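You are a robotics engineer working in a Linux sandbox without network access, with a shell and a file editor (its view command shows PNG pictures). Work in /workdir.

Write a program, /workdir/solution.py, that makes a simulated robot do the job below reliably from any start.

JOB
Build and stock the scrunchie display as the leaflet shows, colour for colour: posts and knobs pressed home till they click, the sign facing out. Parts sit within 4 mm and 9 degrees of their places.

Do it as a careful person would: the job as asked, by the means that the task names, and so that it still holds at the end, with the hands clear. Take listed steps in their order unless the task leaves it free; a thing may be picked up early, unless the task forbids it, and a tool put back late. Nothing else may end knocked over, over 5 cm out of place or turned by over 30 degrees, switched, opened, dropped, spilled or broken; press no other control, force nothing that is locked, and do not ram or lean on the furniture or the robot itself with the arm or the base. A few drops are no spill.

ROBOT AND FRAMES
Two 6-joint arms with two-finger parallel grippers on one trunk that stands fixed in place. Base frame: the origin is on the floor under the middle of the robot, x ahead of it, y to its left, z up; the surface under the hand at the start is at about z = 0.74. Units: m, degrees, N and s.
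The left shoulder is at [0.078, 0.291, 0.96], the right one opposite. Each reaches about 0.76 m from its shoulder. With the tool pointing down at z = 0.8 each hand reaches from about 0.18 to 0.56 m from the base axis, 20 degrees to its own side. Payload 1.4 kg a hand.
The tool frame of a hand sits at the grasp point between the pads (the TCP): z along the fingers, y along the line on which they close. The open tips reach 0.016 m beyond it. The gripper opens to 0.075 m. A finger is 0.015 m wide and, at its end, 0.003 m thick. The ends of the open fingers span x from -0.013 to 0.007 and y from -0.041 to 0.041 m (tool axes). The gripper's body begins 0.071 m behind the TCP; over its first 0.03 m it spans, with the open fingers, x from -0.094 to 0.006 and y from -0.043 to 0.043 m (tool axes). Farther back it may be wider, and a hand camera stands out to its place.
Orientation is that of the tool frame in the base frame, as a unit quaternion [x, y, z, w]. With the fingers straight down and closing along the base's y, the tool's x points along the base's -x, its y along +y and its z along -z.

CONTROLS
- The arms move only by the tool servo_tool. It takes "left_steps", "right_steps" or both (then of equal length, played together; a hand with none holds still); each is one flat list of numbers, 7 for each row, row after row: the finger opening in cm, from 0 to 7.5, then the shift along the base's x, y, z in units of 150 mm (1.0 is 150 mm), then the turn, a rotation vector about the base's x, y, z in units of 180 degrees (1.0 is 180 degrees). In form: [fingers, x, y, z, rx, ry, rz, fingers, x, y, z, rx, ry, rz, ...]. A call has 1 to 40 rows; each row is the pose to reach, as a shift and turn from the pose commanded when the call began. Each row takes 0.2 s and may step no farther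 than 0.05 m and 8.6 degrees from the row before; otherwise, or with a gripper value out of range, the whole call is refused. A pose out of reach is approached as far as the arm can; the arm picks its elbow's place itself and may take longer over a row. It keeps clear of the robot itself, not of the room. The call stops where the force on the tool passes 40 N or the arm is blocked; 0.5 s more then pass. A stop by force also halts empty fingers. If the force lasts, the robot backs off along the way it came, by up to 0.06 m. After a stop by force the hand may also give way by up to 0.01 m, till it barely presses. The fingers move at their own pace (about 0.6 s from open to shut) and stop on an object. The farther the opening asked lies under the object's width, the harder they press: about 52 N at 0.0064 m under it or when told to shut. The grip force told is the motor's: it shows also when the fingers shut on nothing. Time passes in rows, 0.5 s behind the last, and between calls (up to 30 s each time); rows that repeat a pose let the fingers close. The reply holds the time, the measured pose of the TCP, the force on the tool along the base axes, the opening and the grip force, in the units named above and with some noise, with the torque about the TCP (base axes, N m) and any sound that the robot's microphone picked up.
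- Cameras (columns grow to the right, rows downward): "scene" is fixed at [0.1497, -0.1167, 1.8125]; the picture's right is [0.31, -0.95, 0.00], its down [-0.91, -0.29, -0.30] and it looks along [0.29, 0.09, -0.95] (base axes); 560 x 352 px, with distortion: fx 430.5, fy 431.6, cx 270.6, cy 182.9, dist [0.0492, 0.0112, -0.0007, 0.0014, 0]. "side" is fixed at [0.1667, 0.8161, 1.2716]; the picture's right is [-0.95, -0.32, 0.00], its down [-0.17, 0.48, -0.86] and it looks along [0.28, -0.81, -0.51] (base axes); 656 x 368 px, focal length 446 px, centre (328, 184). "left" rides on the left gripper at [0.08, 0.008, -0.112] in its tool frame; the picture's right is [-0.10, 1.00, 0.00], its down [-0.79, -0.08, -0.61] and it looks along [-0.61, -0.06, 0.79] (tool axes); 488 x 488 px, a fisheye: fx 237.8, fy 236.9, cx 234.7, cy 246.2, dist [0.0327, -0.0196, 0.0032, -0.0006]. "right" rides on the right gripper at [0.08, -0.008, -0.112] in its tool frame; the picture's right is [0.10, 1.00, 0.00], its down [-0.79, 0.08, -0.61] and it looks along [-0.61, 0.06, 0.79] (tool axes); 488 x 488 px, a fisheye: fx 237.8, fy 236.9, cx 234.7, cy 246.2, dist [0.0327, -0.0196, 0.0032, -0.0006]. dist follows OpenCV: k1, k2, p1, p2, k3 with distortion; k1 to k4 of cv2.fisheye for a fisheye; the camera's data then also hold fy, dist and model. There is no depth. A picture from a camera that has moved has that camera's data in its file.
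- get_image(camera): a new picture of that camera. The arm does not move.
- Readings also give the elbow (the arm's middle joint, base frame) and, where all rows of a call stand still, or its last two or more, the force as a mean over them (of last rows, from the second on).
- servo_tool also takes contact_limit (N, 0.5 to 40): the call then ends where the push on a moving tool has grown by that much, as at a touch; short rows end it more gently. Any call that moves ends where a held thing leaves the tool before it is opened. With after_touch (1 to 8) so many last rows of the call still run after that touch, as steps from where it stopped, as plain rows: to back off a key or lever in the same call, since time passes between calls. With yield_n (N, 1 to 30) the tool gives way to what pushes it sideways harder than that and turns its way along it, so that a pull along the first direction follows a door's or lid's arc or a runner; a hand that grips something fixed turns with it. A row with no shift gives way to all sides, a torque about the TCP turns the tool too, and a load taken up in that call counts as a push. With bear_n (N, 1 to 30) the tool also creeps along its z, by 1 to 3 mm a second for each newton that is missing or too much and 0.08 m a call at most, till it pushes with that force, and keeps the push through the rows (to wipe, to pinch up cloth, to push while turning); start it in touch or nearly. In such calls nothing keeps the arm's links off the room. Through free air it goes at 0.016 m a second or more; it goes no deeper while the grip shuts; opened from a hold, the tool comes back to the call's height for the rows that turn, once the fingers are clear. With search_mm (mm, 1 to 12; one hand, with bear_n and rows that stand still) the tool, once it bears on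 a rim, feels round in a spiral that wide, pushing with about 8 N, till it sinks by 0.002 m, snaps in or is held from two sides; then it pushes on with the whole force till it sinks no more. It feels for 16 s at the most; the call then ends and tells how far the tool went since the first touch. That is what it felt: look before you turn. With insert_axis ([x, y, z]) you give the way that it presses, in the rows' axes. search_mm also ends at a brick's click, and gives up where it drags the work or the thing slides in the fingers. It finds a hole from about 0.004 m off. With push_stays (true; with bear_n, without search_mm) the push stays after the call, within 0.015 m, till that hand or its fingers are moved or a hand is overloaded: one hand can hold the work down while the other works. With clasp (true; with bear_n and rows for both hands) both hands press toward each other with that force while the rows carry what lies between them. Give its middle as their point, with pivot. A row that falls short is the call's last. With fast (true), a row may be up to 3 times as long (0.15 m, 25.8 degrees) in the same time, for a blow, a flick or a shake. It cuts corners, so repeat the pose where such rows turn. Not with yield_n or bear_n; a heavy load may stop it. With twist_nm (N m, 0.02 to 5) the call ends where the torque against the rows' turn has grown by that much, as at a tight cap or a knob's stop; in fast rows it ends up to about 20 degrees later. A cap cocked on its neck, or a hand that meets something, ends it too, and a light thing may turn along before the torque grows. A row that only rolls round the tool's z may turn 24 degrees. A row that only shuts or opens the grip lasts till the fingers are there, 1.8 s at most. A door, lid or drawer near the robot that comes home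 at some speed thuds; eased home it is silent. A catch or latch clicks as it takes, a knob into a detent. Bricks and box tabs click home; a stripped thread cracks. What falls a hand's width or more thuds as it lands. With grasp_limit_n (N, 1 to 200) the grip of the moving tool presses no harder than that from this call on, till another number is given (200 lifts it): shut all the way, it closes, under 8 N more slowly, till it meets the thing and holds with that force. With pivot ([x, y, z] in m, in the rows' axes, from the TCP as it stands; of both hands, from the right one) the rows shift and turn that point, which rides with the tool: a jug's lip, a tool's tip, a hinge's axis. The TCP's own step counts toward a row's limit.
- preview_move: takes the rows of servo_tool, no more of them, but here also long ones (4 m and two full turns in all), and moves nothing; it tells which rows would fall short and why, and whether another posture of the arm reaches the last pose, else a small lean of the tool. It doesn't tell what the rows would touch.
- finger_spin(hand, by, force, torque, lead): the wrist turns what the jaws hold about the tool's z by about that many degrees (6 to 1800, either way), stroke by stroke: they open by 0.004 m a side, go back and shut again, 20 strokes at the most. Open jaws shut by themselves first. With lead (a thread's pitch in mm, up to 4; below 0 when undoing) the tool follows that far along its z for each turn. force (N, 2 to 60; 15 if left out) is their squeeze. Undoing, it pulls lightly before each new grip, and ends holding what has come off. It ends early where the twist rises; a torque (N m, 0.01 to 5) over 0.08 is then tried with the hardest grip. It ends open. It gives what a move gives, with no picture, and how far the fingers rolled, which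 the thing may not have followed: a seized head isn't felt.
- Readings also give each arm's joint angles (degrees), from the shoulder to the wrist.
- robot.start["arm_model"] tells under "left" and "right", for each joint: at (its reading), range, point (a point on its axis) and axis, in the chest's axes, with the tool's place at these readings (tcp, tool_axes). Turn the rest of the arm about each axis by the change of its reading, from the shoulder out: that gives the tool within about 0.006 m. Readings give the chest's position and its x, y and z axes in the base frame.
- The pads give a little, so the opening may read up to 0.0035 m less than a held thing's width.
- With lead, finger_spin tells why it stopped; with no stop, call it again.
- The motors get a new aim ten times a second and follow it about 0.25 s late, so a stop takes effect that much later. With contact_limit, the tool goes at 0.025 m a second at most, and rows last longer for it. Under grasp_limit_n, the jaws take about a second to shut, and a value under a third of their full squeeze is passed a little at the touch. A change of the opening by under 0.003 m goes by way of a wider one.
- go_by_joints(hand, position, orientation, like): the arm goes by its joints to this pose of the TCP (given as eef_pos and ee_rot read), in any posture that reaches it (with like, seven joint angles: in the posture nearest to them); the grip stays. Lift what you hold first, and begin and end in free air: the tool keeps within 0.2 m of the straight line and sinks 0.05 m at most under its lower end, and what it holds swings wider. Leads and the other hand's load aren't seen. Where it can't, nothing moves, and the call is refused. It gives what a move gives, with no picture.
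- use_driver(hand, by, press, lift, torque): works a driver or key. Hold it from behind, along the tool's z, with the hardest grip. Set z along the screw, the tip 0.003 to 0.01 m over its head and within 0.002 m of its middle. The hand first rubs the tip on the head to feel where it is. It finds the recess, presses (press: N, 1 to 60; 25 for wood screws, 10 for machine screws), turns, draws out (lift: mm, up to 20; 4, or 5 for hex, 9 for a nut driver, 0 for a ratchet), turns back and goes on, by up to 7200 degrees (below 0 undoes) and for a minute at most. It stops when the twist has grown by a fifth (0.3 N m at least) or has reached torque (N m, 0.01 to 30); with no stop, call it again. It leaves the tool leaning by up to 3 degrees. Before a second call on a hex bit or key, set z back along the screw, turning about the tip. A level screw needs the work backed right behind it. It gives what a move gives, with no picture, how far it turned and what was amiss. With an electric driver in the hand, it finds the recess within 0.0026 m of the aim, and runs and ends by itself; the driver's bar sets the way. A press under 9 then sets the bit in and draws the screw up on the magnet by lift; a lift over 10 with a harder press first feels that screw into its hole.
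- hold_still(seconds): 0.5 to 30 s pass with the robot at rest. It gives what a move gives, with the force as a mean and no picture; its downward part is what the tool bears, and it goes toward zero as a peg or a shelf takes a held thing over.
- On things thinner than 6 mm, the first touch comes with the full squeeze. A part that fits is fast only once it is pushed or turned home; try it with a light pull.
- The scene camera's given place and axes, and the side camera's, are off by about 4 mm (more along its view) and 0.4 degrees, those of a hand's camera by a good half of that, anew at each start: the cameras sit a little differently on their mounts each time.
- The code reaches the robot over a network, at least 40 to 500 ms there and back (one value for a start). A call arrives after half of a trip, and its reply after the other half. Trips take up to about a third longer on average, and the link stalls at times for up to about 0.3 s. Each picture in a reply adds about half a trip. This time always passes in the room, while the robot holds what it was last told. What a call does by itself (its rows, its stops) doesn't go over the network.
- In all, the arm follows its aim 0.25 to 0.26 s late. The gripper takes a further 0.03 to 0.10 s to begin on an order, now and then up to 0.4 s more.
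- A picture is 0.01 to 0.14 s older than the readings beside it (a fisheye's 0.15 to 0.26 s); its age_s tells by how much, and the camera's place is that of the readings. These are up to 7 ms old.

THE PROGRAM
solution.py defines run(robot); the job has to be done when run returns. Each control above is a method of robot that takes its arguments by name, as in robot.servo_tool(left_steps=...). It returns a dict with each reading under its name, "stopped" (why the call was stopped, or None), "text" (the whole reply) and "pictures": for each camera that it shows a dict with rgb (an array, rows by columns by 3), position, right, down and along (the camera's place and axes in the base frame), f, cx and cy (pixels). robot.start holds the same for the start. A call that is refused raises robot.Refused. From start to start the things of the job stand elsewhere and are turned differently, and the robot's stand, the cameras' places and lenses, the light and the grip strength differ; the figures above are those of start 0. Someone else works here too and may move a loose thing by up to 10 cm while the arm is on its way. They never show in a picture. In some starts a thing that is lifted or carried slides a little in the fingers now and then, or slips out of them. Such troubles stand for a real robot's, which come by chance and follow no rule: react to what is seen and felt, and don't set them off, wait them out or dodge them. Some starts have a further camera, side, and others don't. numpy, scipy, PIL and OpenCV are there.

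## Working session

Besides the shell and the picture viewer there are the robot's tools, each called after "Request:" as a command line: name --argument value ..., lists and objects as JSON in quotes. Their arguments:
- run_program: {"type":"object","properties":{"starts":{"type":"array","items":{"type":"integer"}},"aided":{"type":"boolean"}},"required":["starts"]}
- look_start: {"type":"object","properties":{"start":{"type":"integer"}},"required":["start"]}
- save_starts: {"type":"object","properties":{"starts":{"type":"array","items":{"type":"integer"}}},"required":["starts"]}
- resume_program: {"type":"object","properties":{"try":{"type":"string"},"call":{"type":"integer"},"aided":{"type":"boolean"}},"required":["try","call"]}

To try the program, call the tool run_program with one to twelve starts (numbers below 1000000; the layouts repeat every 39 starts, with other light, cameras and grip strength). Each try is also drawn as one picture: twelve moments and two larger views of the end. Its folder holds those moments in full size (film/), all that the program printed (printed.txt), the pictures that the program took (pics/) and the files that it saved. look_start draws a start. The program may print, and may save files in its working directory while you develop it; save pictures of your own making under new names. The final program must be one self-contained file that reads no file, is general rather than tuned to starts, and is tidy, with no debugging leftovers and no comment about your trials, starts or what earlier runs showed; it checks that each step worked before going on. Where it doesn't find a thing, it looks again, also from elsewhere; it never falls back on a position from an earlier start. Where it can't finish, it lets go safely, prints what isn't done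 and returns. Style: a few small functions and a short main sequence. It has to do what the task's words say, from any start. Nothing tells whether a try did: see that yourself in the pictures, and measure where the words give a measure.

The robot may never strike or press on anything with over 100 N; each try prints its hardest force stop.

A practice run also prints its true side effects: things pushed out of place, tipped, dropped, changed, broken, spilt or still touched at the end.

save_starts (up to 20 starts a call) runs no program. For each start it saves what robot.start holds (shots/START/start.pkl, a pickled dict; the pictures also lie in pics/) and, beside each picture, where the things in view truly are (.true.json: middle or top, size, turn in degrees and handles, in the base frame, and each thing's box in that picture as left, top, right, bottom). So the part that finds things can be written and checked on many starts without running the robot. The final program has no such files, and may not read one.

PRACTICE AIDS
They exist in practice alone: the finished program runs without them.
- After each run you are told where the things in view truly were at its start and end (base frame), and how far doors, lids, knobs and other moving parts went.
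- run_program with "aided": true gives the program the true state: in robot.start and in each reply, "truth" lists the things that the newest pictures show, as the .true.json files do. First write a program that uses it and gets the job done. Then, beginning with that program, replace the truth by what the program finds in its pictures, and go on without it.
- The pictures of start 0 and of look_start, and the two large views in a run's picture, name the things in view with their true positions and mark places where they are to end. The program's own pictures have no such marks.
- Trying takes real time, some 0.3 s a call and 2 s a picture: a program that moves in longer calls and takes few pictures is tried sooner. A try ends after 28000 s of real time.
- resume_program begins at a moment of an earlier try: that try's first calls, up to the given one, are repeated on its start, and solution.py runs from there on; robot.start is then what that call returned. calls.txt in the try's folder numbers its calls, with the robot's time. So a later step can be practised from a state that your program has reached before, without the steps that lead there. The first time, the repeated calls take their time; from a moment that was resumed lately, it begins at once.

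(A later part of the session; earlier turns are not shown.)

```bash
cd /workdir; cat src/e1_move.py src/e2_watch.py src/f_job.py
```

```text
# ---------------------------------------------------------------- moving

class Setback(Exception):
    """A step did not work; it may be tried again."""


def play(world, arm, path, **options):
    """Runs one row for each set of joint angles, leading every joint by what its friction holds it back."""
    last, command = arm.joints, arm.command
    lead, rows = joints_for(arm.side, command)[0] - last, []
    for joints in path:
        lead, last = np.clip(lead + 8 * (joints - last), -FRICTION, FRICTION), joints
        arm.command = forward(arm.side, joints + lead)[0]
        step = twist_between(command, arm.command)
        rows += [100 * arm.grip, *step[:3] / 0.15, *step[3:] / np.pi]
    return servo(world, arm, rows, **options)


def servo(world, arm, rows, **options):
    reply = world.call("servo_tool", **{arm.name + "_steps": [float(value) for value in rows]}, **options)
    lag = twist_between(arm.read_tool, arm.command)
    if reply["stopped"] or np.linalg.norm(lag * [1, 1, 1, 0.3, 0.3, 0.3]) > 0.03:
        arm.command = arm.read_tool
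    return reply


def stay(world, arm, count=1, **options):
    return servo(world, arm, [100 * arm.grip, 0, 0, 0, 0, 0, 0] * count, **options)


def set_grip(world, arm, opening, **options):
    arm.grip = opening
    return stay(world, arm, 2, **options)


def glide(world, arm, *goals, step=0.015, **options):
    """Goes in straight lines through the goals, and slows down before each."""
    tools = [arm.tool()]
    for goal in goals:
        start, way = tools[-1], twist_between(tools[-1], goal)
        count = 1 + int(max(np.linalg.norm(way[:3]) / step, np.linalg.norm(way[3:]) / 0.08))
        tools += [nudged(start, way * min(1, k / (count + 0.3))) for k in range(1, count + 3)]
    return play(world, arm, arm.joints_for(np.array(tools[1:]))[0], **options)


def arrive(world, arm, goal, tolerance=0.0015, tries=3):
    """Takes out what the joints' friction has left between the tool and its goal."""
    aim = goal
    for _ in range(tries):
        miss = twist_between(arm.tool(), goal)
        if np.linalg.norm(miss * [1, 1, 0.7, 0.05, 0.05, 0.05]) < tolerance:
            return
        aim = nudged(aim, 0.7 * miss)
        glide(world, arm, aim)


def joint_line(arm, start, end):
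    """Evenly spaced joint angles from start to end, close enough to be rows."""
    tools = forward(arm.side, np.linspace(start, end, 9))[0]
    pace = max(np.max(abs(np.linalg.norm(twist_between(a, b).reshape(2, 3), axis=1)) / [0.034, 0.11])
               for a, b in zip(tools, tools[1:]))
    return np.linspace(start, end, 2 + int(8 * pace))[1:]


def route(world, arm, goal):
    """Joint angles along a short way to the goal that keeps well clear of everything."""
    def joints(tool):
        return np.clip(arm.joints_for(tool)[0], JOINT_LOW + 3, JOINT_HIGH - 3)

    def raised(tool, height):
        inward = (arm_base(arm.side) - tool[:3, 3]) * [1, 1, 0]
        inward *= max(0, 1 - 0.5 / np.linalg.norm(inward)) * np.clip((height - 0.9) / 0.1, 0, 1)
        return joints(shifted(tool, inward + max(0, height - tool[2, 3]) * Z))

    start, ways = arm.tool(), []
    for height in (0, 0.83, 0.86, 0.89, 0.92, 0.95, 0.98, 1.02):
        stops = [arm.joints, raised(start, height), raised(goal, height), joints(goal)]
        way = np.vstack([joint_line(arm, a, b) for a, b in zip(stops, stops[1:])])
        fine = np.vstack([way, (way[1:] + way[:-1]) / 2])
        room = gaps(world, arm, fine, arm.opening, world.load(arm)).min(1)
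        places = arm.tools_at(fine)[:, :3, 3]
        away = np.min([np.linalg.norm((places - end[:3, 3])[:, :2], axis=1) for end in (start, goal)], 0)
        ways.append((np.min(room - np.minimum(0.4 * away, 0.025)), way))
        if ways[-1][0] > 0:
            break
    margin, way = max(ways, key=lambda entry: entry[0])
    if margin < -0.02:
        raise Setback("no free way for the arm")
    return way


def travel(world, arm, goal):
    way = route(world, arm, goal)
    for part in np.array_split(way, 1 + len(way) // 24):
        stopped = play(world, arm, [*part, part[-1]])["stopped"]
        if stopped or np.linalg.norm(arm.read_tool[:3, 3] - forward(arm.side, part[-1])[0][:3, 3]) > 0.03:
            raise Setback(f"the {arm.name} arm stopped on its way: {stopped}")


def park(world, arm):
    if not parked(arm):
        travel(world, arm, parking(arm))


# ---------------------------------------------------------------- keeping track of the things

def resting_pose(world, kind, point):
    """How a loose part lies at this place: on the mat, on the table or, for a ring, leaning on the mat's edge."""
    mat = world.where(world.one("mat"))
    aside = place(inverse(mat), point)[1]
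    beyond = abs(aside) - MAT_HALF[1]
    if kind == "knob":
        return pose([*point[:2], (MAT_Z if beyond < 0.003 else TABLE_Z) + KNOB_HALF])
    lean = np.interp(beyond, [-0.005, 0.004, 0.012, 0.022, 0.03], [0, 29, 22, 16, 0])
    height = np.interp(beyond, [0, 0.022, 0.03], [MAT_Z, TABLE_Z + 0.005, TABLE_Z]) + RING_HALF
    return pose([*point[:2], height], mat[:3, :3] @ turn(X, -np.sign(aside) * lean))


def loose_parts(world):
    return [thing for thing in world.things if thing.kind in ("ring", "knob") and not thing.parent]


def sightings(world, view):
    """The rings and knobs in a view that are no piece of something else, the surest first."""
    taken = [(*thing.solid(world.where(thing)), 0.01) for thing in world.things
             if thing.kind in ("rack", "holder", "clutter", "plinth") or thing.kind == "sign" and not thing.held]
    found = []
    for sure, point, kind, label in sorted(find_rings(view) + find_knobs(view), key=lambda seen: -seen[0]):
        if all(distance_to(point, *shape) > gap for *shape, gap in taken):
            taken.append((pose(point), HALF_SIZES[kind], True, HALF_SIZES["knob"][0] - 0.005))
            found.append((sure, point, kind, label))
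    return found


def notice(world, name, picture, **region):
    """Brings the list of loose rings and knobs up to date with what a picture shows."""
    view, known = PlanView(world, name, picture, MAT_Z + 0.009, **region), loose_parts(world)
    for sure, point, kind, label in sightings(world, view):
        same = [thing for thing in known if thing.kind == kind and np.linalg.norm((world.where(thing)[:3, 3] - point)[:2]) < 0.025]
        thing = same[0] if same else world.add(kind, pose(point), spread(0), label)
        if same:
            known.remove(thing)
        if not same or np.linalg.norm((world.where(thing)[:3, 3] - point)[:2]) > 0.012:
            world.put(thing, resting_pose(world, kind, point), spread(0.004, 0.001))
        if sure > thing.sure:
            thing.sure, thing.label = sure, label
    for thing in known:
        if view.at(view.shows * view.on_table, world.where(thing)[:3, 3] + spokes(12) * (thing.half[0] + 0.014)).min() > 0.99:
            world.remove(thing)


def picture_from(world, name):
    world.call("hold_still", seconds=0.5)
    return world.call("get_image", camera=name)["pictures"][name]


def look(world, arm, *things):
    """Takes a picture with the hand's camera and refines the estimates of the arm and of these things."""
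    picture = picture_from(world, arm.name)
    world.belief.restart((arm.name, "wobble"), spread(0.0008, 0.0008, 0.2, 0.2))
    world.match(arm.name, picture, [None, world.one("mat"), world.one("plinth"), world.one("rack")])
    if things:
        world.match(arm.name, picture, things)
    return picture


def overview(world):
    for arm in world.arms.values():
        park(world, arm)
    return picture_from(world, "scene")


def find_fixtures(world):
    """Finds the mat, the plinth, the rack and what stands beside the mat, from above."""
    mat = world.add("mat", pose([0.6, 0, MAT_Z - MAT_HALF[2]]), spread(0))
    picture, near = overview(world), dict(centre=(0.43, 0), half=(0.31, 0.68))
    mat_fit, frame = find_mat(PlanView(world, "scene", picture, MAT_Z, **near))
    world.put(mat, shifted(frame, -MAT_HALF * Z), spread(0.01, 0, 1.5))
    plinth_fit, frame = find_plinth(PlanView(world, "scene", picture, PLINTH_Z, **near))
    plinth = world.add("plinth", shifted(frame, -PLINTH_HALF * Z), spread(0.01, 0, 3))
    if mat_fit < 0.7 or plinth_fit < 0.4:
        raise Setback("the mat and the plinth are not to be seen")
    world.match("scene", picture, [mat, plinth])
    rack = world.add("rack", world.where(mat) @ RACK_ON_MAT, spread(0.005, 0, 1))
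    world.add("sign", SIGN_BY_RACK, spread(0.001, 0.0005, 0.5, 0.5), parent=rack)
    world.add("holder", shifted(SIGN_BY_RACK, (SIGN_SUNK - SIGN_HALF - HOLDER_HALF) * Z), spread(0), parent=rack)
    for frame, half in find_clutter(PlanView(world, "scene", picture, TABLE_Z + 0.01)):
        world.add("clutter", frame, spread(0), half=half)
    notice(world, "scene", picture)


def vantage(world, arm, point, height, swing):
    """A comfortable tool pose at this height from which the hand's camera has a point in the middle of its picture."""
    heading = np.degrees(np.arctan2(*(point - arm_base(arm.side))[1::-1]))
    yaws, tilts = lattice(heading + swing + np.arange(-40, 41, 10), np.arange(0, 41, 10)).reshape(-1, 2).T
    rotations = tool_rotation(yaws, tilts)
    sight = rotations @ unit(np.array([-0.3, 0, 1]))
    tools = pose(point - sight * (point[2] - height) / sight[:, 2:], rotations)
    joints, spare = arm.joints_for(tools)
    room = gaps(world, arm, joints, WIDEST).min(1)
    return tools[np.argmax(np.minimum(spare, 12) + 1000 * np.minimum(room, 0.04) - abs(yaws - heading - swing) / 10 - tilts / 15)]


def tell_posts(world, arm, picture):
    """For each seat of the rack and each length of post: how well such a post would fit the picture."""
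    votes = np.zeros((len(RACK_SEATS), len(POST_LENGTH)))
    for (i, x), (j, label) in product(enumerate(RACK_SEATS), enumerate(POST_LENGTH)):
        post = world.add("post", pose([x, 0, RACK_HALF[2]]), spread(0.001, 0.0005, 0, 0.5), label, world.one("rack"))
        saved = world.belief.mean.copy(), world.belief.covariance.copy()
        world.match(arm.name, picture, [post])
        votes[i, j], (world.belief.mean, world.belief.covariance) = post.votes, saved
        world.remove(post)
    return votes


def get_bearings(world):
    """Each hand looks at the mat, the plinth and the rack, to learn where it truly is and which post stands where."""
    mat, plinth, rack = (world.where(world.one(kind)) for kind in ("mat", "plinth", "rack"))
    votes = 0
    for arm in world.arms.values():
        for point, height, swing in ((place(mat, [-0.13, 0.17 * arm.side, 0]), 0.96, 0), (plinth[:3, 3], 0.94, 30 * arm.side),
                                     (plinth[:3, 3], 0.92, -30 * arm.side), (rack[:3, 3] + 0.03 * Z, 0.92, 25 * arm.side)):
            travel(world, arm, vantage(world, arm, point, height, swing))
            picture = look(world, arm)
        votes = votes + tell_posts(world, arm, picture)
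        park(world, arm)
    order = max(permutations(range(3)), key=lambda order: votes[range(3), order].sum())
    for x, k in zip(RACK_SEATS, order):
        world.add("post", pose([x, 0, RACK_HALF[2]]), spread(0.001, 0.0005, 0, 0.5), list(POST_LENGTH)[k], world.one("rack"))


# ---------------------------------------------------------------- the job

STACKS = {"short": ("pink", "green"), "tall": ("green", "cream", "pink", "gold"), "medium": ("gold", "green", "cream")}


def steps():
    """The leaflet's steps in order: the kind of part, its label, the post it belongs to and its seat on the plinth."""
    def on(post, height):
        return pose([HOLE_X[post], HOLE_Y, PLINTH_HALF[2] + height])

    yield from (("post", post, post, on(post, 0)) for post in STACKS)
    yield from (("ring", stack[layer], post, on(post, (2 * layer + 1) * RING_HALF))
                for layer in range(4) for post, stack in STACKS.items() if layer < len(stack))
    yield from (("knob", None, post, on(post, POST_LENGTH[post] - TENON - PEG + KNOB_HALF)) for post in STACKS)
    yield "sign", None, None, pose([0, SLOT_Y, PLINTH_HALF[2] + SIGN_HALF[2] - SIGN_SUNK])


def entry(kind, post, seat):
    """How far above its seat a part is just clear of what it goes into or over."""
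    if kind == "ring":
        return PLINTH_HALF[2] + POST_LENGTH[post] - TENON + RING_HALF - seat[2, 3]
    return {"post": TENON, "knob": PEG, "sign": SIGN_SUNK}[kind]


def other_arm(world, arm):
    return next(other for other in world.arms.values() if other is not arm)


def check_grip(world, arm):
    part = world.load(arm)
    if abs(arm.opening - WIDTH[part.kind]) > 0.003 + 0.07 * WIDTH[part.kind]:
        world.remove(part) if part.kind in ("ring", "knob") else None
        raise Setback(f"the {part.kind} is not in the hand as it should be ({1000 * arm.opening:.1f} mm)")


def take(world, move):
    """Looks closely at a part, grips it and lifts it."""
    part, arm = move.thing, move.arm
    planned = world.where(part)

    def aim(height):
        return shifted(world.where(part) @ move.turn @ move.hold, height * Z)

    park(world, other_arm(world, arm))
    arm.grip = WIDEST
    travel(world, arm, aim(HOVER))
    if part.parent:
        look(world, arm, part)
    else:
        picture = look(world, arm)
        notice(world, arm.name, picture, centre=planned[:2, 3], half=(0.16, 0.16))
        if part not in world.things or np.linalg.norm(world.where(part)[:3, 3] - planned[:3, 3]) > 0.02:
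            raise Setback(f"the {part.kind} is not where it was")
        world.belief.loosen(part, spread(0.003))
        world.match(arm.name, picture, [part])
    glide(world, arm, aim(0.022))
    look(world, arm, part)
    arm.grip = OPENING[part.kind]
    arrive(world, arm, aim(0.022), 0.002)
    glide(world, arm, aim(0), step=0.008)
    arrive(world, arm, aim(0))
    set_grip(world, arm, 0, grasp_limit_n=SQUEEZE[part.kind])
    frame = inverse(arm.tool()) @ world.where(part) @ move.turn
    frame[1, 3] = 0
    world.put(part, frame, np.r_[0.002, 0.0007, 0.002, np.radians([1, 3, 1])], arm)
    check_grip(world, arm)
    glide(world, arm, shifted(arm.tool(), 0.035 * Z), step=0.007)
    if part.kind == "sign":
        set_grip(world, arm, 0, grasp_limit_n=30)
    check_grip(world, arm)
    look(world, arm, part)


def bring(world, arm, goal, rise, *guides):
    """Carries the held part to just above its goal (a function), and returns a function for the tool's way down."""
    part = world.load(arm)
    tools, costs = put_options(world, arm, part, goal(), rise + 0.02, inverse(world.own_pose(part))[None])
    if not np.isfinite(costs.min()):
        raise Setback(f"the hand cannot get the {part.kind} to its place")
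    offset = inverse(goal()) @ tools[costs.argmin(), 0] @ world.own_pose(part)

    def aim(height):
        return shifted(goal() @ offset @ inverse(world.own_pose(part)), height * Z)

    rise -= offset[2, 3]
    travel(world, arm, aim(rise + 0.02))
    for height in (rise + 0.01, rise):
        check_grip(world, arm)
        look(world, arm, part, *guides)
        glide(world, arm, aim(height), step=0.008)
    arrive(world, arm, aim(rise), 0.001)
    return aim, rise


def let_go(world, arm, frame, parent, rise):
    part = world.load(arm)
    set_grip(world, arm, min(WIDEST, arm.opening + 0.012))
    world.put(part, frame, spread(0.001, 0.002, 1, 1), parent)
    glide(world, arm, shifted(arm.tool(), rise * Z))
    look(world, arm, part)


def fit(world, kind, label, post, seat):
    """One step of the leaflet."""
    plinth, rise = world.one("plinth"), entry(kind, post, seat) + 0.004

    def goal():
        return world.where(plinth) @ seat

    while True:
        parts = [part for part in world.all(kind, label) if not part.fitted]
        if not parts:
            raise Setback(f"no {label or ''} {kind} is to be seen")
        move = plan_move(world, parts, target := goal(), rise + 0.02)
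        if not np.isfinite(move.cost):
            raise Setback(f"the {kind} is out of reach")
        take(world, move)
        arm = move.arm
        if move.goal is target:
            break
        aim, _ = bring(world, arm, lambda: move.goal, 0.01)
        glide(world, arm, aim(0), step=0.006)
        let_go(world, arm, move.goal, None, 0.04)
    aim, rise = bring(world, arm, goal, rise, *([world.one("post", post)] if kind in ("ring", "knob") else []))
    if kind == "ring":
        glide(world, arm, aim(rise - 0.02), aim(0.001), step=0.007)
    else:
        reply = stay(world, arm, 3, bear_n=8 if kind == "sign" else 20, search_mm=4, insert_axis=[0, 0, -1])
    let_go(world, arm, seat, plinth, max(rise + 0.01, 0.04))


def run(robot):
    world = World(robot)
    find_fixtures(world)
    get_bearings(world)
    for step in steps():
        for attempt in range(3):
            try:
                fit(world, *step)
                break
            except Setback as reason:
                print("setback:", reason)
                for arm in world.arms.values():
                    if world.load(arm):
                        return
                    set_grip(world, arm, WIDEST)
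                notice(world, "scene", overview(world))
```

```bash
cd /workdir; cat dev/harness.py dev/build.py dev/ov.py dev/dbg.py dev/t30.py; cat solution.py; ls runs
```

```text
"""dev wrappers: log calls, snapshots and overlays"""
import pickle, time, os, sys, cv2, traceback, functools, numpy as np
import lib, dbg
from lib import *
np.set_printoptions(precision=4,suppress=True,linewidth=200)
S={'n':0,'truth':None,'t0':time.time(),'w':None}
def log(*a):
    with open('trace.txt','a') as f: print(f"{S['n']:3d}",*a,file=f)
class Spy:
    def __init__(s,robot): s.r=robot; s.start=robot.start; s.Refused=robot.Refused; S['truth']=robot.start.get('truth')
    def __getattr__(s,n):
        def f(**k):
            o=getattr(s.r,n)(**k); S['n']+=1
            if o.get('truth'): S['truth']=o['truth']
            if n=='servo_tool':
                h='left' if 'left_steps' in k else 'right'; opt={a:b for a,b in k.items() if 'steps' not in a and a!='insert_axis'}
                if o.get('stopped') or 'heard' in o or opt: log('  servo',h,opt,'stopped',o.get('stopped'),'heard',o.get('heard'),'w',o[h+'_width'],'F',o[h+'_ft_force'],[v for a,v in o.items() if 'went' in a])
            return o
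        return f
def near(w,t):
    T=S['truth']
    if not T or t.kind not in PARTS+('plinth',): return ''
    f=t.solid(w.where(t))[0]; key={'ring':'scrunchie','post':str(t.label)+' post','knob':'knob','sign':'sign','plinth':'plinth'}[t.kind]
    c=[x for x in T if key in x['name']]
    if not c: return ''
    x=min(c,key=lambda x:np.linalg.norm(x['centre']-f[:3,3]))
    d=f[:3,3]-x['centre']
    if np.linalg.norm(d)>0.05: return ''
    return f"err {np.round(d*1000,1)} tilt {x['tilt']:.0f}/{np.degrees(np.arccos(min(1,f[2,2]))):.0f}"
_match=World.match
def match(w,name,pic,things):
    S['w']=w; probe=sys._getframe(1).f_code.co_name.startswith(('tell_','votes_'))
    if not probe:
        r,w.robot=w.robot,None; os.makedirs('snap',exist_ok=True); k=S['k']=S.get('k',0)+1
        if S.get('snapn')!=S['n']: S['snapn']=S['n']; pickle.dump((w,name,pic,S['truth']),open(f'snap/{S["n"]:03d}_{name}.pkl','wb'))
        w.robot=r; before={t:w.where(t) for t in things if t}; tool=w.arms[name].tool() if name in HANDS else None
    _match(w,name,pic,things)
    if probe: return
    if S.get('ovn')!=S['n']: S['ovn']=S['n']; S['ov']=[]
    S['ov']+=[t for t in things if t not in S['ov']]; os.makedirs('ov',exist_ok=True)
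    cv2.imwrite(f'ov/{S["n"]:03d}_{name}.jpg',dbg.overlay(w,name,pic,[t for t in S['ov'] if t is None or t in w.things])[:,:,::-1])
    log('   ',name,dbg.fmt(twist_between(tool,w.arms[name].tool())) if tool is not None and None in things else '',*[f"{t.kind[:3]} {t.support:.2f}/{t.in_view:.1f} "+(dbg.fmt(twist_between(before[t],w.where(t)))+' '+near(w,t) if t.kind in PARTS else '') for t in things if t])
def traced(name,show):
    f=getattr(lib,name)
    @functools.wraps(f)
    def g(*a,**k):
        o=f(*a,**k); log(name,show(o,*a,**k)); return o
    setattr(lib,name,g)
def go(robot,main=None):
    World.match=match
    traced('plan_move',lambda m,w,parts,goal,rise:f"{m.thing.kind} {m.thing.label} at {w.where(m.thing)[:3,3].round(3)} cost {m.cost:.1f} {m.arm.name} tilt {np.degrees(np.arctan2(-m.hold[2,0],-m.hold[2,2])):.0f} {'direct' if m.goal is goal else 'relay'}")
    traced('sightings',lambda o,*a:[f"{l or k} {s:.2f} {p[0]:.3f},{p[1]:.3f}" for s,p,k,l in o])
    traced('tell_posts',lambda o,*a:o.round(0).tolist())
    lib.print=lambda *a:(log('PRINT',*a),print(S['n'],*a))
    try: (main or lib.run)(Spy(robot))
    except Exception: traceback.print_exc(file=sys.stdout)
    print('calls',S['n'],'real',round(time.time()-S['t0']))
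def restore(robot,run,call):
    import glob
    w,name,pic,S['truth']=pickle.load(open(glob.glob(f'/workdir/runs/{run}/snap/{call:03d}_*.pkl')[0],'rb')); w.robot=robot; S['n']=call
    if name in HANDS: w.match(name,pic,[None,w.one('mat'),w.one('plinth'),w.one('rack')])
    return w,name,pic
import glob
def source(): return ''.join(open(f).read() for f in sorted(glob.glob('/workdir/src/*_*.py')))
if __name__=='__main__': open('/workdir/dev/lib.py','w').write(source())
import sys; sys.path.insert(0,'/workdir/dev')
from geo import *
d=sys.argv[1]; a,b=int(sys.argv[2]),int(sys.argv[3]); full=len(sys.argv)>4
fs=[f for f in sorted(glob.glob(f'/workdir/runs/{d}*/ov/*.jpg')) if a<=int(f.split('/')[-1][:3])<=b and 'scene' not in f]
ims=[]
for f in fs:
    im=cv2.imread(f)[...,::-1]; im=(cv2.resize(im[:760],None,fx=0.65,fy=0.65,interpolation=cv2.INTER_AREA) if full else im[190:690,220:720]).copy()
    cv2.putText(im,f.split('/')[-1][:-4],(5,20),0,0.7,(255,255,0),2); ims.append(im)
save('a',grid(ims,min(len(ims),3 if full else 4)))
from lib import *
import geo, pickle, glob, json
def from_truth(w,T,noise=0.0,rng=np.random.default_rng(0)):
    g=lambda n:[t for t in T if t['name']==n]
    sp=np.array(g('short post')[0]['centre']); u=unit((sp-g('name sign')[0]['centre'])*[1,1,0]); R=np.array([[u[1],-u[0],0],u,Z]).T
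    nz=lambda:rng.normal(size=3)*[noise,noise,0]
    mat=w.add('mat',pose(sp*[1,1,0]+R@[-0.025,-0.039,0.746]+nz(),R),spread(max(noise,0.001),0,0.5))
    t=g('display plinth')[0]; w.add('plinth',pose(t['centre']+nz(),turn(Z,t['yaw'])),spread(max(noise,0.001),0,1.5))
    rack=w.add('rack',w.where(mat)@RACK_ON_MAT,spread(max(noise,0.001),0,1.5))
    for x,l in zip(RACK_SEATS,('medium','short','tall')): w.add('post',pose([x,0,0.01]),spread(0.001),l,rack)
    w.add('sign',SIGN_BY_RACK,spread(0.002,0,1),None,rack); w.add('holder',shifted(SIGN_BY_RACK,-0.018*Z),spread(0),None,rack)
    for t in T:
        c=np.array(t['centre'])+nz(); n=t['name']; s=spread(max(noise,0.001))
        if 'scrunchie' in n: w.add('ring',resting_pose(w,'ring',c),s,n.split()[0])
        if n=='post knob': w.add('knob',resting_pose(w,'knob',c),s)
def overlay(w,name,pic,things,z=2):
    im=cv2.resize(pic['rgb'],None,fx=z,fy=z,interpolation=cv2.INTER_CUBIC)
    for t,mask in zip(things,w.masks(name,pic,things)):
        px,n,cues,floor,_=w.edge_terms(name,pic,t); d,s,clear=find_edges(pic,mask,px,n,cues,4)
        ok=(s*np.exp(-0.5*(d/floor[:,None])**2)).sum(1)>0.15
        for u,o,c in zip(px,ok,clear):
            if abs(u).max()<2000: cv2.circle(im,(int((u[0]+.5)*z*8-4),int((u[1]+.5)*z*8-4)),9,(0,255,0) if o else (255,0,0) if c else (0,0,255),-1,cv2.LINE_AA,3)
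    return im
def fmt(tw): return str(np.round(tw[:3]*1000,1))+str(np.round(np.degrees(tw[3:]),1))
# feasibility of direct plans on every layout, from the truth
from dbg import *
import sys,time
from multiprocessing import Pool
def job(s):
    class F: start=geo.start(s)
    w=World(F); from_truth(w,geo.truth(s)); pl=w.one('plinth'); out=[]; t0=time.time()
    pic=F.start['pictures']['scene']
    for fr,h in find_clutter(PlanView(w,'scene',pic,0.755)): w.add('clutter',fr,spread(0),half=h)
    for kind,label,post,seat in steps():
        C=[t for t in w.all(kind,label) if not t.fitted]
        if not C: continue
        goal=w.where(pl)@seat; rise=entry(kind,post,seat)+0.02
        for leg in range(2):
            m=plan_move(w,C,goal,rise); t=m.thing; h=m.hold
            tilt=np.degrees(np.arctan2(-h[2,0],-h[2,2]))
            if not np.isfinite(m.cost): out.append(f"**{kind}{np.round(w.where(t)[:2,3],2)}**"); break
            if m.goal is goal:
                if m.cost>9: out.append(f"{kind[0]}{m.cost:.0f}{m.arm.name[0]}{tilt:.0f}")
                break
            out.append(f"relay-{kind[0]}{m.cost:.0f}"); w.put(t,m.goal,spread(0.001))
        w.put(t,seat,spread(0.0005),pl)
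    return f"{s}: "+' '.join(out)+f' t{time.time()-t0:.0f}'
with Pool(2) as p:
    for o in p.map(job,[int(a) for a in sys.argv[1:]] or range(39)): print(o)
import sys; sys.path.insert(0,'/workdir/dev')
import harness
from harness import *
def main(robot):
    w,name,pic=restore(robot,'011_start6',79); arm=w.arms[name]; post=w.load(arm); pl=w.one('plinth'); w.match(name,pic,[post])
    seat=list(steps())[1][3]; R=pose(rotation=turn(Z,np.degrees(np.arctan2(*(inverse(w.where(pl))@w.where(post))[[1,0],0]))))
    aim=lambda h,d=0*Z:shifted(w.where(pl)@seat@R@inverse(w.own_pose(post)),h*Z+d)
    tip=lambda:np.round(1000*(place(w.where(post),-TENON*Z)-(w.where(pl)@seat)[:3,3]),1)
    for d in ([0,0],[1,0],[-1,0],[0,1],[0,-1],[2,0],[-2,0],[0,2],[0,-2],[0,0]):
        d=np.r_[d,0]/1000
        glide(w,arm,aim(TENON+0.005,d),step=0.005); arrive(w,arm,aim(TENON+0.002,d),0.0005); a=tip()
        o=glide(w,arm,aim(TENON-0.006,d),step=0.002); b=tip(); look(w,arm,post)
        print(d[:2]*1000,'above',a,'down',b,'seen',tip(),'F',o['left_ft_force'],o['stopped'],near(w,post),w.own_pose(post)[:3,2].round(3))
    glide(w,arm,aim(0.06))
    for p,y,t in (([0.186,0.044,0.82],-100,30),([0.186,0.044,0.82],-60,0),([0.2,0.0,0.82],-90,15)):
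        T=pose(p,tool_rotation(y,t)); j,sp=arm.joints_for(T); st=twist_between(arm.command,forward(1,j)[0])
        print(j.round(),sp.round(),robot.preview_move(left_steps=[0,*st[:3]/0.15,*st[3:]/np.pi])['text'][:400])
def run(robot): harness.go(robot,main)
003_start28
004_start28
005_start7
006_start28
007_start22
008_start22
009_start39
009_start40
009_start41
009_start42
010_start40
010_start42
011_start22
011_start6
012_start6
```

```bash
cd /workdir/runs/011_start6; wc trace.txt; sed -n 1,200p trace.txt | cut -c1-210 | grep -v "mat .* pli" | head -120
```

```text
  240  3833 23990 trace.txt
  4 sightings ['gold 1.65 0.198,-0.158', 'gold 1.63 0.228,0.216', 'green 1.38 0.364,-0.192', 'green 1.27 0.186,0.044', 'green 1.08 0.492,-0.306', 'pink 1.02 0.330,0.222', 'pink 0.95 0.370,0.360', 'knob 0.86 0.2
 16 tell_posts [[16.0, 21.0, 21.0], [20.0, 11.0, 6.0], [12.0, 18.0, 21.0]]
 30 tell_posts [[16.0, 23.0, 21.0], [20.0, 13.0, 14.0], [12.0, 21.0, 24.0]]
 32 plan_move post short at [0.464 0.016 0.772] cost 1.5 left tilt 35 direct
 36     left  pos 0.79/0.6 [-0.1 -0.8  0.3][ 0.2 -0.1  0. ] err [-3.3 -4.9  0.3] tilt 0/0
 39     left  pos 0.71/0.6 [ 0.  -0.1  0.2][0. 0. 0.] err [-3.2 -4.8  0.5] tilt 0/0
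 44   servo left {'grasp_limit_n': 200} stopped None heard None w 0.014 F [-1.6, 0.8, 0.9] []
 47     left  pos 0.80/0.4 [-0.3  0.9  0.4][ 1.2 -0.  -0. ] err [-3.9 -5.4  1.5] tilt 0/2
 50     left  pos 0.76/0.6 [ 0.   0.1 -0.2][-0.1  0.3  0. ] err [-2.9 -4.7 -0. ] tilt 2/0
 53     left  pos 0.79/0.6 [ 0.  -0.  -0.1][-0.2 -0.1  0. ] err [-3.2 -5.2 -0.4] tilt 1/0
 56   servo left {'bear_n': 20, 'search_mm': 4} stopped stopped in row 3 (left hand): it sank and bears again, or is held from two sides; the commanded pose is now the measured one heard snap w 0.0138 F [0.5, -
 60     left  pos 0.83/1.0 [-0.3 -0.3  0.4][-0.1  0.5 -0. ] err [-4.2 -4.   0.4] tilt 0/0
 60 plan_move post tall at [ 0.464 -0.043  0.772] cost 0.5 left tilt 35 direct
 63     left  pos 0.84/1.0 [ 0.1 -0.1  0.2][0.2 0.2 0. ] err [-3.1 -3.5 -0.3] tilt 0/0
 66     left  pos 0.84/1.0 [-0.2  0.   0.2][ 0.   0.1 -0. ] err [-3.2 -3.5 -0.1] tilt 0/0
 70   servo left {'grasp_limit_n': 200} stopped None heard None w 0.014 F [0.8, 0.8, 0.6] []
 73     left  pos 0.82/0.7 [0.3 0.2 0.8][0.4 0.  0. ] err [-3.5 -3.3  0.2] tilt 0/1
 76     left  pos 0.70/0.7 [ 0.1  0.  -0.1][ 0.6  0.3 -0. ] err [-3.7 -4.8  0. ] tilt 1/1
 79     left  pos 0.74/0.7 [ 0.   0.  -0.1][0.3 0.3 0. ] err [-3.1 -4.4  0.3] tilt 1/1
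 82   servo left {'bear_n': 20, 'search_mm': 4} stopped None heard None w 0.014 F [-2.2, 2.1, 7.8] [[0.0016, -0.0004, -0.0013]]
 86     left  pos 0.22/1.0 [ 0.4  0.6 -2.3][-0.5  0.4  0. ] 
 86 plan_move post medium at [0.464 0.077 0.772] cost 0.5 left tilt 35 direct
 89     left  pos 0.77/1.0 [-0.1 -0.2  0. ][-0.2  0.2  0. ] err [-3.3 -3.2 -0.2] tilt 0/0
 92     left  pos 0.81/1.0 [-0.1 -0.2 -0.1][-0.1 -0.  -0. ] err [-3.4 -3.4 -0.3] tilt 0/0
 97   servo left {'grasp_limit_n': 200} stopped None heard None w 0.0143 F [0.4, -0.5, 0.5] []
100     left  pos 0.77/0.7 [-0.5 -0.1  1.5][0.2 1.6 0. ] err [-3.5 -3.3  0.7] tilt 1/2
103     left  pos 0.71/0.7 [-0.3  0.2  0.1][ 0.6  0.3 -0. ] err [-4.1 -3.4  1.1] tilt 1/2
106     left  pos 0.73/0.7 [-0.1  0.1  0.1][ 0.1 -0.1 -0. ] err [-3.6 -3.2  1.6] tilt 2/1
111   servo left {'bear_n': 20, 'search_mm': 4} stopped None heard None w 0.0143 F [-0.3, 1.1, 8.6] [[0.0012, -0.0016, -0.0024]]
115     left  pos 0.36/0.8 [ 1.   0.1 -0.4][ 0.2 -0.2  0. ] err [  5.1 -29.7  19.4] tilt 90/0
115 plan_move ring pink at [0.37  0.36  0.755] cost 4.0 left tilt 15 direct
119 sightings ['pink 1.13 0.368,0.358']
119     left  rin 0.84/1.0 [-0.7 -0.2  0.1][0. 0. 0.] err [-3.7 -3.2 -0.9] tilt 16/16
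122     left  rin 0.84/1.0 [-0.  -0.3  0.3][0. 0. 0.] err [-3.7 -3.5 -0.6] tilt 16/16
130   servo left {'grasp_limit_n': 8} stopped None heard None w 0.0521 F [0.2, 0.2, 0.3] []
133     left  rin 0.80/0.8 [0.  0.9 0. ][-1. -0.  0.] err [-3.9 -3.3 -0.3] tilt 17/19
137     left  rin 0.79/0.8 [-0.  -0.1 -0. ][-0.1 -0.1  0. ] err [-4.9 -1.6  0.5] tilt 1/2 pos 0.86/0.5 [ 0.4 -0.3 -0.5][ 0.2  0.1 -0. ] err [-3.5 -3.9  0. ] tilt 0/1
140     left  rin 0.78/0.8 [-0.1 -0.   0.1][-0.1 -0.  -0. ] err [-4.4 -1.6  0.7] tilt 1/2 pos 0.86/0.4 [-0.  0. -0.][ 0. -0. -0.] err [-3.5 -3.9  0. ] tilt 0/1
149     left  rin 0.82/0.9 [-0.5  0.2 -1.2][0.  0.1 0. ] err [-4.3 -4.1 -1.5] tilt 0/0
149 plan_move ring green at [0.186 0.044 0.762] cost 6.0 left tilt 30 direct
150 PRINT setback: the left arm stopped on its way: None
155 sightings ['gold 1.68 0.198,-0.160', 'gold 1.65 0.230,0.216', 'green 1.33 0.366,-0.194', 'green 1.22 0.188,0.042', 'green 1.08 0.492,-0.308', 'pink 1.02 0.330,0.220', 'knob 0.86 0.226,-0.020', 'knob 0.79 0.
155 plan_move ring green at [ 0.492 -0.306  0.762] cost 6.7 right tilt 30 direct
158 sightings ['green 1.46 0.498,-0.308']
158     right  rin 0.78/1.0 [ 0.1 -0.5  0.5][0. 0. 0.] err [-2.9 -3.5  0.2] tilt 0/0
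161     right  rin 0.77/1.0 [-0.3 -0.   0.3][0. 0. 0.] err [-3.2 -3.5  0.5] tilt 0/0
167   servo right {'grasp_limit_n': 8} stopped None heard None w 0.0524 F [0.5, -0.1, 4.1] []
170     right  rin 0.72/0.8 [-1.4  0.2 -0.1][-0.  -1.4 -0. ] err [-3.9 -3.6  1.1] tilt 0/1
173     right  rin 0.76/0.8 [-0.4 -0.6  0.4][ 0.7 -0.4  0. ] err [-5.  -4.   1.3] tilt 1/1 pos 0.21/0.9 [-0.2  0.6  0.6][-0.3 -0.5  0. ] 
176     right  rin 0.71/0.8 [-0.3 -0.4  0.2][ 0.1 -0.   0. ] err [-5.3 -4.5  1.8] tilt 2/0 pos 0.25/0.8 [0.1 0.1 0.2][ 0.1  0.  -0. ] 
183     right  rin 0.54/0.9 [-0.4 -0.5 -1. ][ 0.1 -0.1  0. ] err [-11.3  -3.8 -10.3] tilt 27/0
183 plan_move ring gold at [ 0.198 -0.158  0.762] cost 5.1 right tilt 15 direct
184 PRINT setback: the right arm stopped on its way: None
189 sightings ['gold 1.66 0.230,0.216', 'gold 1.66 0.198,-0.160', 'green 1.36 0.366,-0.194', 'green 1.31 0.188,0.042', 'pink 1.02 0.330,0.220', 'knob 0.85 0.226,-0.020', 'knob 0.77 0.410,0.002', 'knob 0.71 0.36
189 plan_move ring gold at [ 0.198 -0.158  0.762] cost 5.8 left tilt 15 direct
191 PRINT setback: the left arm stopped on its way: None
197 sightings ['gold 1.73 0.198,-0.160', 'gold 1.65 0.230,0.214', 'green 1.30 0.366,-0.194', 'green 1.29 0.188,0.042', 'pink 1.04 0.330,0.220', 'knob 0.84 0.226,-0.020', 'knob 0.78 0.410,0.002', 'knob 0.74 0.36
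197 plan_move ring gold at [ 0.198 -0.158  0.762] cost 5.8 left tilt 15 direct
199 PRINT setback: the left arm stopped on its way: None
205 sightings ['gold 1.65 0.230,0.216', 'gold 1.64 0.198,-0.160', 'green 1.32 0.366,-0.194', 'green 1.28 0.188,0.042', 'pink 1.04 0.330,0.220', 'knob 0.84 0.226,-0.020', 'knob 0.79 0.410,0.002', 'knob 0.73 0.36
205 plan_move ring green at [0.186 0.044 0.762] cost 4.5 right tilt 15 direct
207 PRINT setback: the right arm stopped on its way: None
213 sightings ['gold 1.70 0.198,-0.160', 'gold 1.60 0.230,0.216', 'green 1.34 0.366,-0.194', 'green 1.28 0.188,0.042', 'pink 1.04 0.330,0.220', 'knob 0.84 0.226,-0.020', 'knob 0.79 0.410,0.002', 'knob 0.78 0.36
213 plan_move ring green at [0.186 0.044 0.762] cost 4.5 right tilt 15 direct
215 PRINT setback: the right arm stopped on its way: None
221 sightings ['gold 1.72 0.198,-0.160', 'gold 1.62 0.230,0.216', 'green 1.32 0.366,-0.194', 'green 1.31 0.188,0.042', 'pink 1.04 0.330,0.220', 'knob 0.84 0.226,-0.020', 'knob 0.79 0.410,0.002', 'knob 0.77 0.36
221 plan_move ring green at [0.186 0.044 0.762] cost 4.5 right tilt 15 direct
223 PRINT setback: the right arm stopped on its way: None
229 sightings ['gold 1.66 0.198,-0.160', 'gold 1.62 0.230,0.216', 'green 1.37 0.366,-0.194', 'green 1.33 0.188,0.042', 'pink 1.06 0.330,0.220', 'knob 0.85 0.226,-0.020', 'knob 0.80 0.410,0.002', 'knob 0.75 0.36
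229 plan_move ring cream at [ 0.226 -0.364  0.762] cost 4.5 right tilt 15 direct
232 sightings []
232 PRINT setback: the ring is not where it was
237 sightings ['gold 1.65 0.200,-0.160', 'gold 1.62 0.230,0.214', 'green 1.33 0.366,-0.194', 'green 1.26 0.188,0.042', 'pink 1.03 0.330,0.220', 'knob 0.85 0.226,-0.020', 'knob 0.79 0.412,0.002', 'knob 0.74 0.36
237 plan_move ring cream at [ 0.228 -0.366  0.762] cost 4.4 right tilt 15 direct
240 sightings ['cream 0.23 0.238,-0.364']
240     right  rin 0.37/1.0 [-0.8  1.8 -0.1][0. 0. 0.] err [-3.8 -3.2 -0.4] tilt 0/0
243     right  rin 0.00/1.0 [0. 0. 0.][0. 0. 0.] err [-3.8 -3.2 -0.4] tilt 0/0
250   servo right {'grasp_limit_n': 8} stopped None heard None w 0.0 F [1.0, -0.6, -0.4] []
250 PRINT setback: the ring is not in the hand as it should be (0.0 mm)
255 sightings ['gold 1.67 0.230,0.214', 'gold 1.65 0.200,-0.162', 'green 1.36 0.366,-0.194', 'green 1.30 0.188,0.042', 'pink 1.03 0.330,0.220', 'knob 0.86 0.226,-0.020', 'knob 0.79 0.412,0.000', 'knob 0.75 0.36
255 plan_move ring cream at [ 0.228 -0.366  0.762] cost 4.4 right tilt 15 direct
258 sightings []
258 PRINT setback: the ring is not where it was
263 sightings ['gold 1.71 0.200,-0.160', 'gold 1.64 0.230,0.214', 'green 1.37 0.366,-0.194', 'green 1.32 0.188,0.042', 'pink 1.01 0.330,0.220', 'knob 0.86 0.226,-0.020', 'knob 0.78 0.412,0.000', 'knob 0.76 0.36
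263 plan_move ring green at [0.186 0.044 0.762] cost 3.6 left tilt 15 direct
264 PRINT setback: the left arm stopped on its way: None
269 sightings ['gold 1.70 0.200,-0.160', 'gold 1.63 0.230,0.214', 'green 1.32 0.366,-0.194', 'green 1.31 0.188,0.042', 'pink 1.01 0.330,0.220', 'knob 0.86 0.226,-0.020', 'knob 0.78 0.412,0.000', 'knob 0.76 0.36
269 plan_move ring green at [0.186 0.044 0.762] cost 3.6 left tilt 15 direct
270 PRINT setback: the left arm stopped on its way: None
275 sightings ['gold 1.70 0.200,-0.160', 'gold 1.63 0.230,0.214', 'green 1.33 0.366,-0.194', 'green 1.28 0.188,0.042', 'pink 1.04 0.332,0.220', 'knob 0.87 0.226,-0.020', 'knob 0.79 0.412,0.000', 'knob 0.76 0.36
275 plan_move ring green at [0.186 0.044 0.762] cost 3.6 left tilt 15 direct
276 PRINT setback: the left arm stopped on its way: None
281 sightings ['gold 1.65 0.200,-0.160', 'gold 1.63 0.230,0.214', 'green 1.39 0.366,-0.194', 'green 1.30 0.188,0.042', 'pink 1.02 0.330,0.220', 'knob 0.87 0.226,-0.020', 'knob 0.78 0.412,0.000', 'knob 0.77 0.36
281 plan_move ring pink at [0.33  0.222 0.762] cost 3.6 left tilt 15 direct
284 sightings ['gold 2.76 0.232,0.216', 'pink 1.57 0.334,0.218']
284     left  rin 0.83/1.0 [ 0.1 -1.9  0.2][0. 0. 0.] err [-4.9 -2.9 -0.1] tilt 0/0
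287     left  rin 0.83/1.0 [-0.2  0.1  0.3][0. 0. 0.] err [-5.1 -2.8  0.2] tilt 0/0
293   servo left {'grasp_limit_n': 8} stopped None heard None w 0.0529 F [-0.7, -0.8, 0.6] []
296     left  rin 0.82/0.8 [-0.2 -0.2 -0.2][-0.1  0.7  0. ] err [-6.1 -2.6 -0.1] tilt 0/1
299     left  rin 0.82/0.8 [-0.1  0.   0.1][-0.   0.1  0. ] err [-5.1 -2.3  1.2] tilt 0/1 pos 0.13/0.2 [0. 0. 0.][-0.  0.  0.] 
302     left  rin 0.80/0.8 [-0.   0.   0.1][-0.3 -0.1 -0. ] err [-5.2 -2.5  1. ] tilt 1/0 pos 0.13/0.2 [0. 0. 0.][-0.  0.  0.] 
311     left  rin 0.41/0.8 [-1.2  0.3 -2.4][ 0. -0. -0.] err [-1.4  7.8  9.1] tilt 27/0
311 plan_move ring cream at [0.448 0.172 0.762] cost 2.9 left tilt 15 direct
314 sightings ['cream 1.09 0.452,0.172']
314     left  rin 0.83/1.0 [-1.1 -0.8  0. ][0. 0. 0.] err [-3.1 -2.8 -0.3] tilt 0/0
317     left  rin 0.83/1.0 [-0.2  0.1  0.1][0. 0. 0.] err [-3.2 -2.7 -0.1] tilt 0/0
319   servo left {'grasp_limit_n': 8} stopped None heard None w 0.0543 F [-0.1, 0.0, 2.6] []
322     left  rin 0.82/0.8 [-0.3  0.2 -0.4][-0.4 -0.8  0. ] err [-3.2 -1.5 -0.4] tilt 1/1
325     left  rin 0.79/0.8 [-0.4 -0.1  0.1][-0.7 -0.4 -0. ] err [-4.  -2.3  1.3] tilt 2/1 pos 0.28/0.8 [ 0.7 -0.1 -0.1][ 0.4 -0.4  0. ] err [  6.6 -29.6  19.3] tilt 90/1
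328     left  rin 0.82/0.8 [-0.2 -0.2 -0. ][-0.2  0.  -0. ] err [-3.8 -2.2  1. ] tilt 2/0 pos 0.32/0.7 [ 0.4  0.2 -0. ][ 0.3 -0.3  0. ] err [  6.7 -29.5  19.3] tilt 90/1
337     left  rin 0.43/0.8 [-0.6  0.3 -0.6][-0.2 -0.  -0. ] err [-4.5 -2.1 28.9] tilt 27/0
337 plan_move ring gold at [0.228 0.216 0.762] cost 3.6 left tilt 15 direct
338 PRINT setback: the left arm stopped on its way: None
343 sightings ['gold 1.70 0.200,-0.160', 'gold 1.64 0.230,0.216', 'green 1.38 0.366,-0.194', 'green 1.30 0.188,0.042', 'knob 0.86 0.226,-0.020', 'knob 0.78 0.412,0.002', 'knob 0.75 0.364,-0.406', 'cream 0.64 0.
343 plan_move ring gold at [ 0.198 -0.158  0.762] cost 4.3 left tilt 15 direct
345 PRINT setback: the left arm stopped on its way: None
351 sightings ['gold 1.71 0.200,-0.160', 'gold 1.63 0.230,0.216', 'green 1.35 0.366,-0.194', 'green 1.30 0.188,0.042', 'knob 0.85 0.226,-0.020', 'knob 0.79 0.412,0.002', 'knob 0.75 0.364,-0.406', 'cream 0.62 0.
351 plan_move ring gold at [ 0.198 -0.158  0.762] cost 4.3 left tilt 15 direct
353 PRINT setback: the left arm stopped on its way: None
359 sightings ['gold 1.76 0.200,-0.160', 'gold 1.62 0.232,0.214', 'green 1.36 0.366,-0.194', 'green 1.31 0.188,0.042', 'knob 0.86 0.226,-0.020', 'knob 0.78 0.412,0.002', 'knob 0.76 0.364,-0.406', 'cream 0.64 0.
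```

```bash
cd /workdir/runs/011_start6; ls | head; ls pics | sed -n 1,3p; sed -n '148,152p;183,185p;338p' calls.txt | cut -c1-400; cd /workdir/dev; ls ../runs/011_start6/ov | sed -n '60,90p' | tr '\n' ' '; python ov.py 011_start6 232 258 full
```

```text
calls.txt
film
film.png
ov
pics
printed.txt
snap
solution.py
trace.txt
000_left.json
000_left.png
000_right.json
148 274.7 s hold_still
149 274.9 s get_image
150 279.4 s servo_tool
151 280.5 s servo_tool
152 281.6 s servo_tool
183 334.1 s get_image
184 337.9 s servo_tool
185 338.9 s servo_tool
338 643.5 s servo_tool
403_left.jpg 412_right.jpg 415_right.jpg 432_left.jpg 442_left.jpg 452_left.jpg 462_left.jpg 465_left.jpg 474_left.jpg 477_left.jpg 480_left.jpg 489_left.jpg 
```

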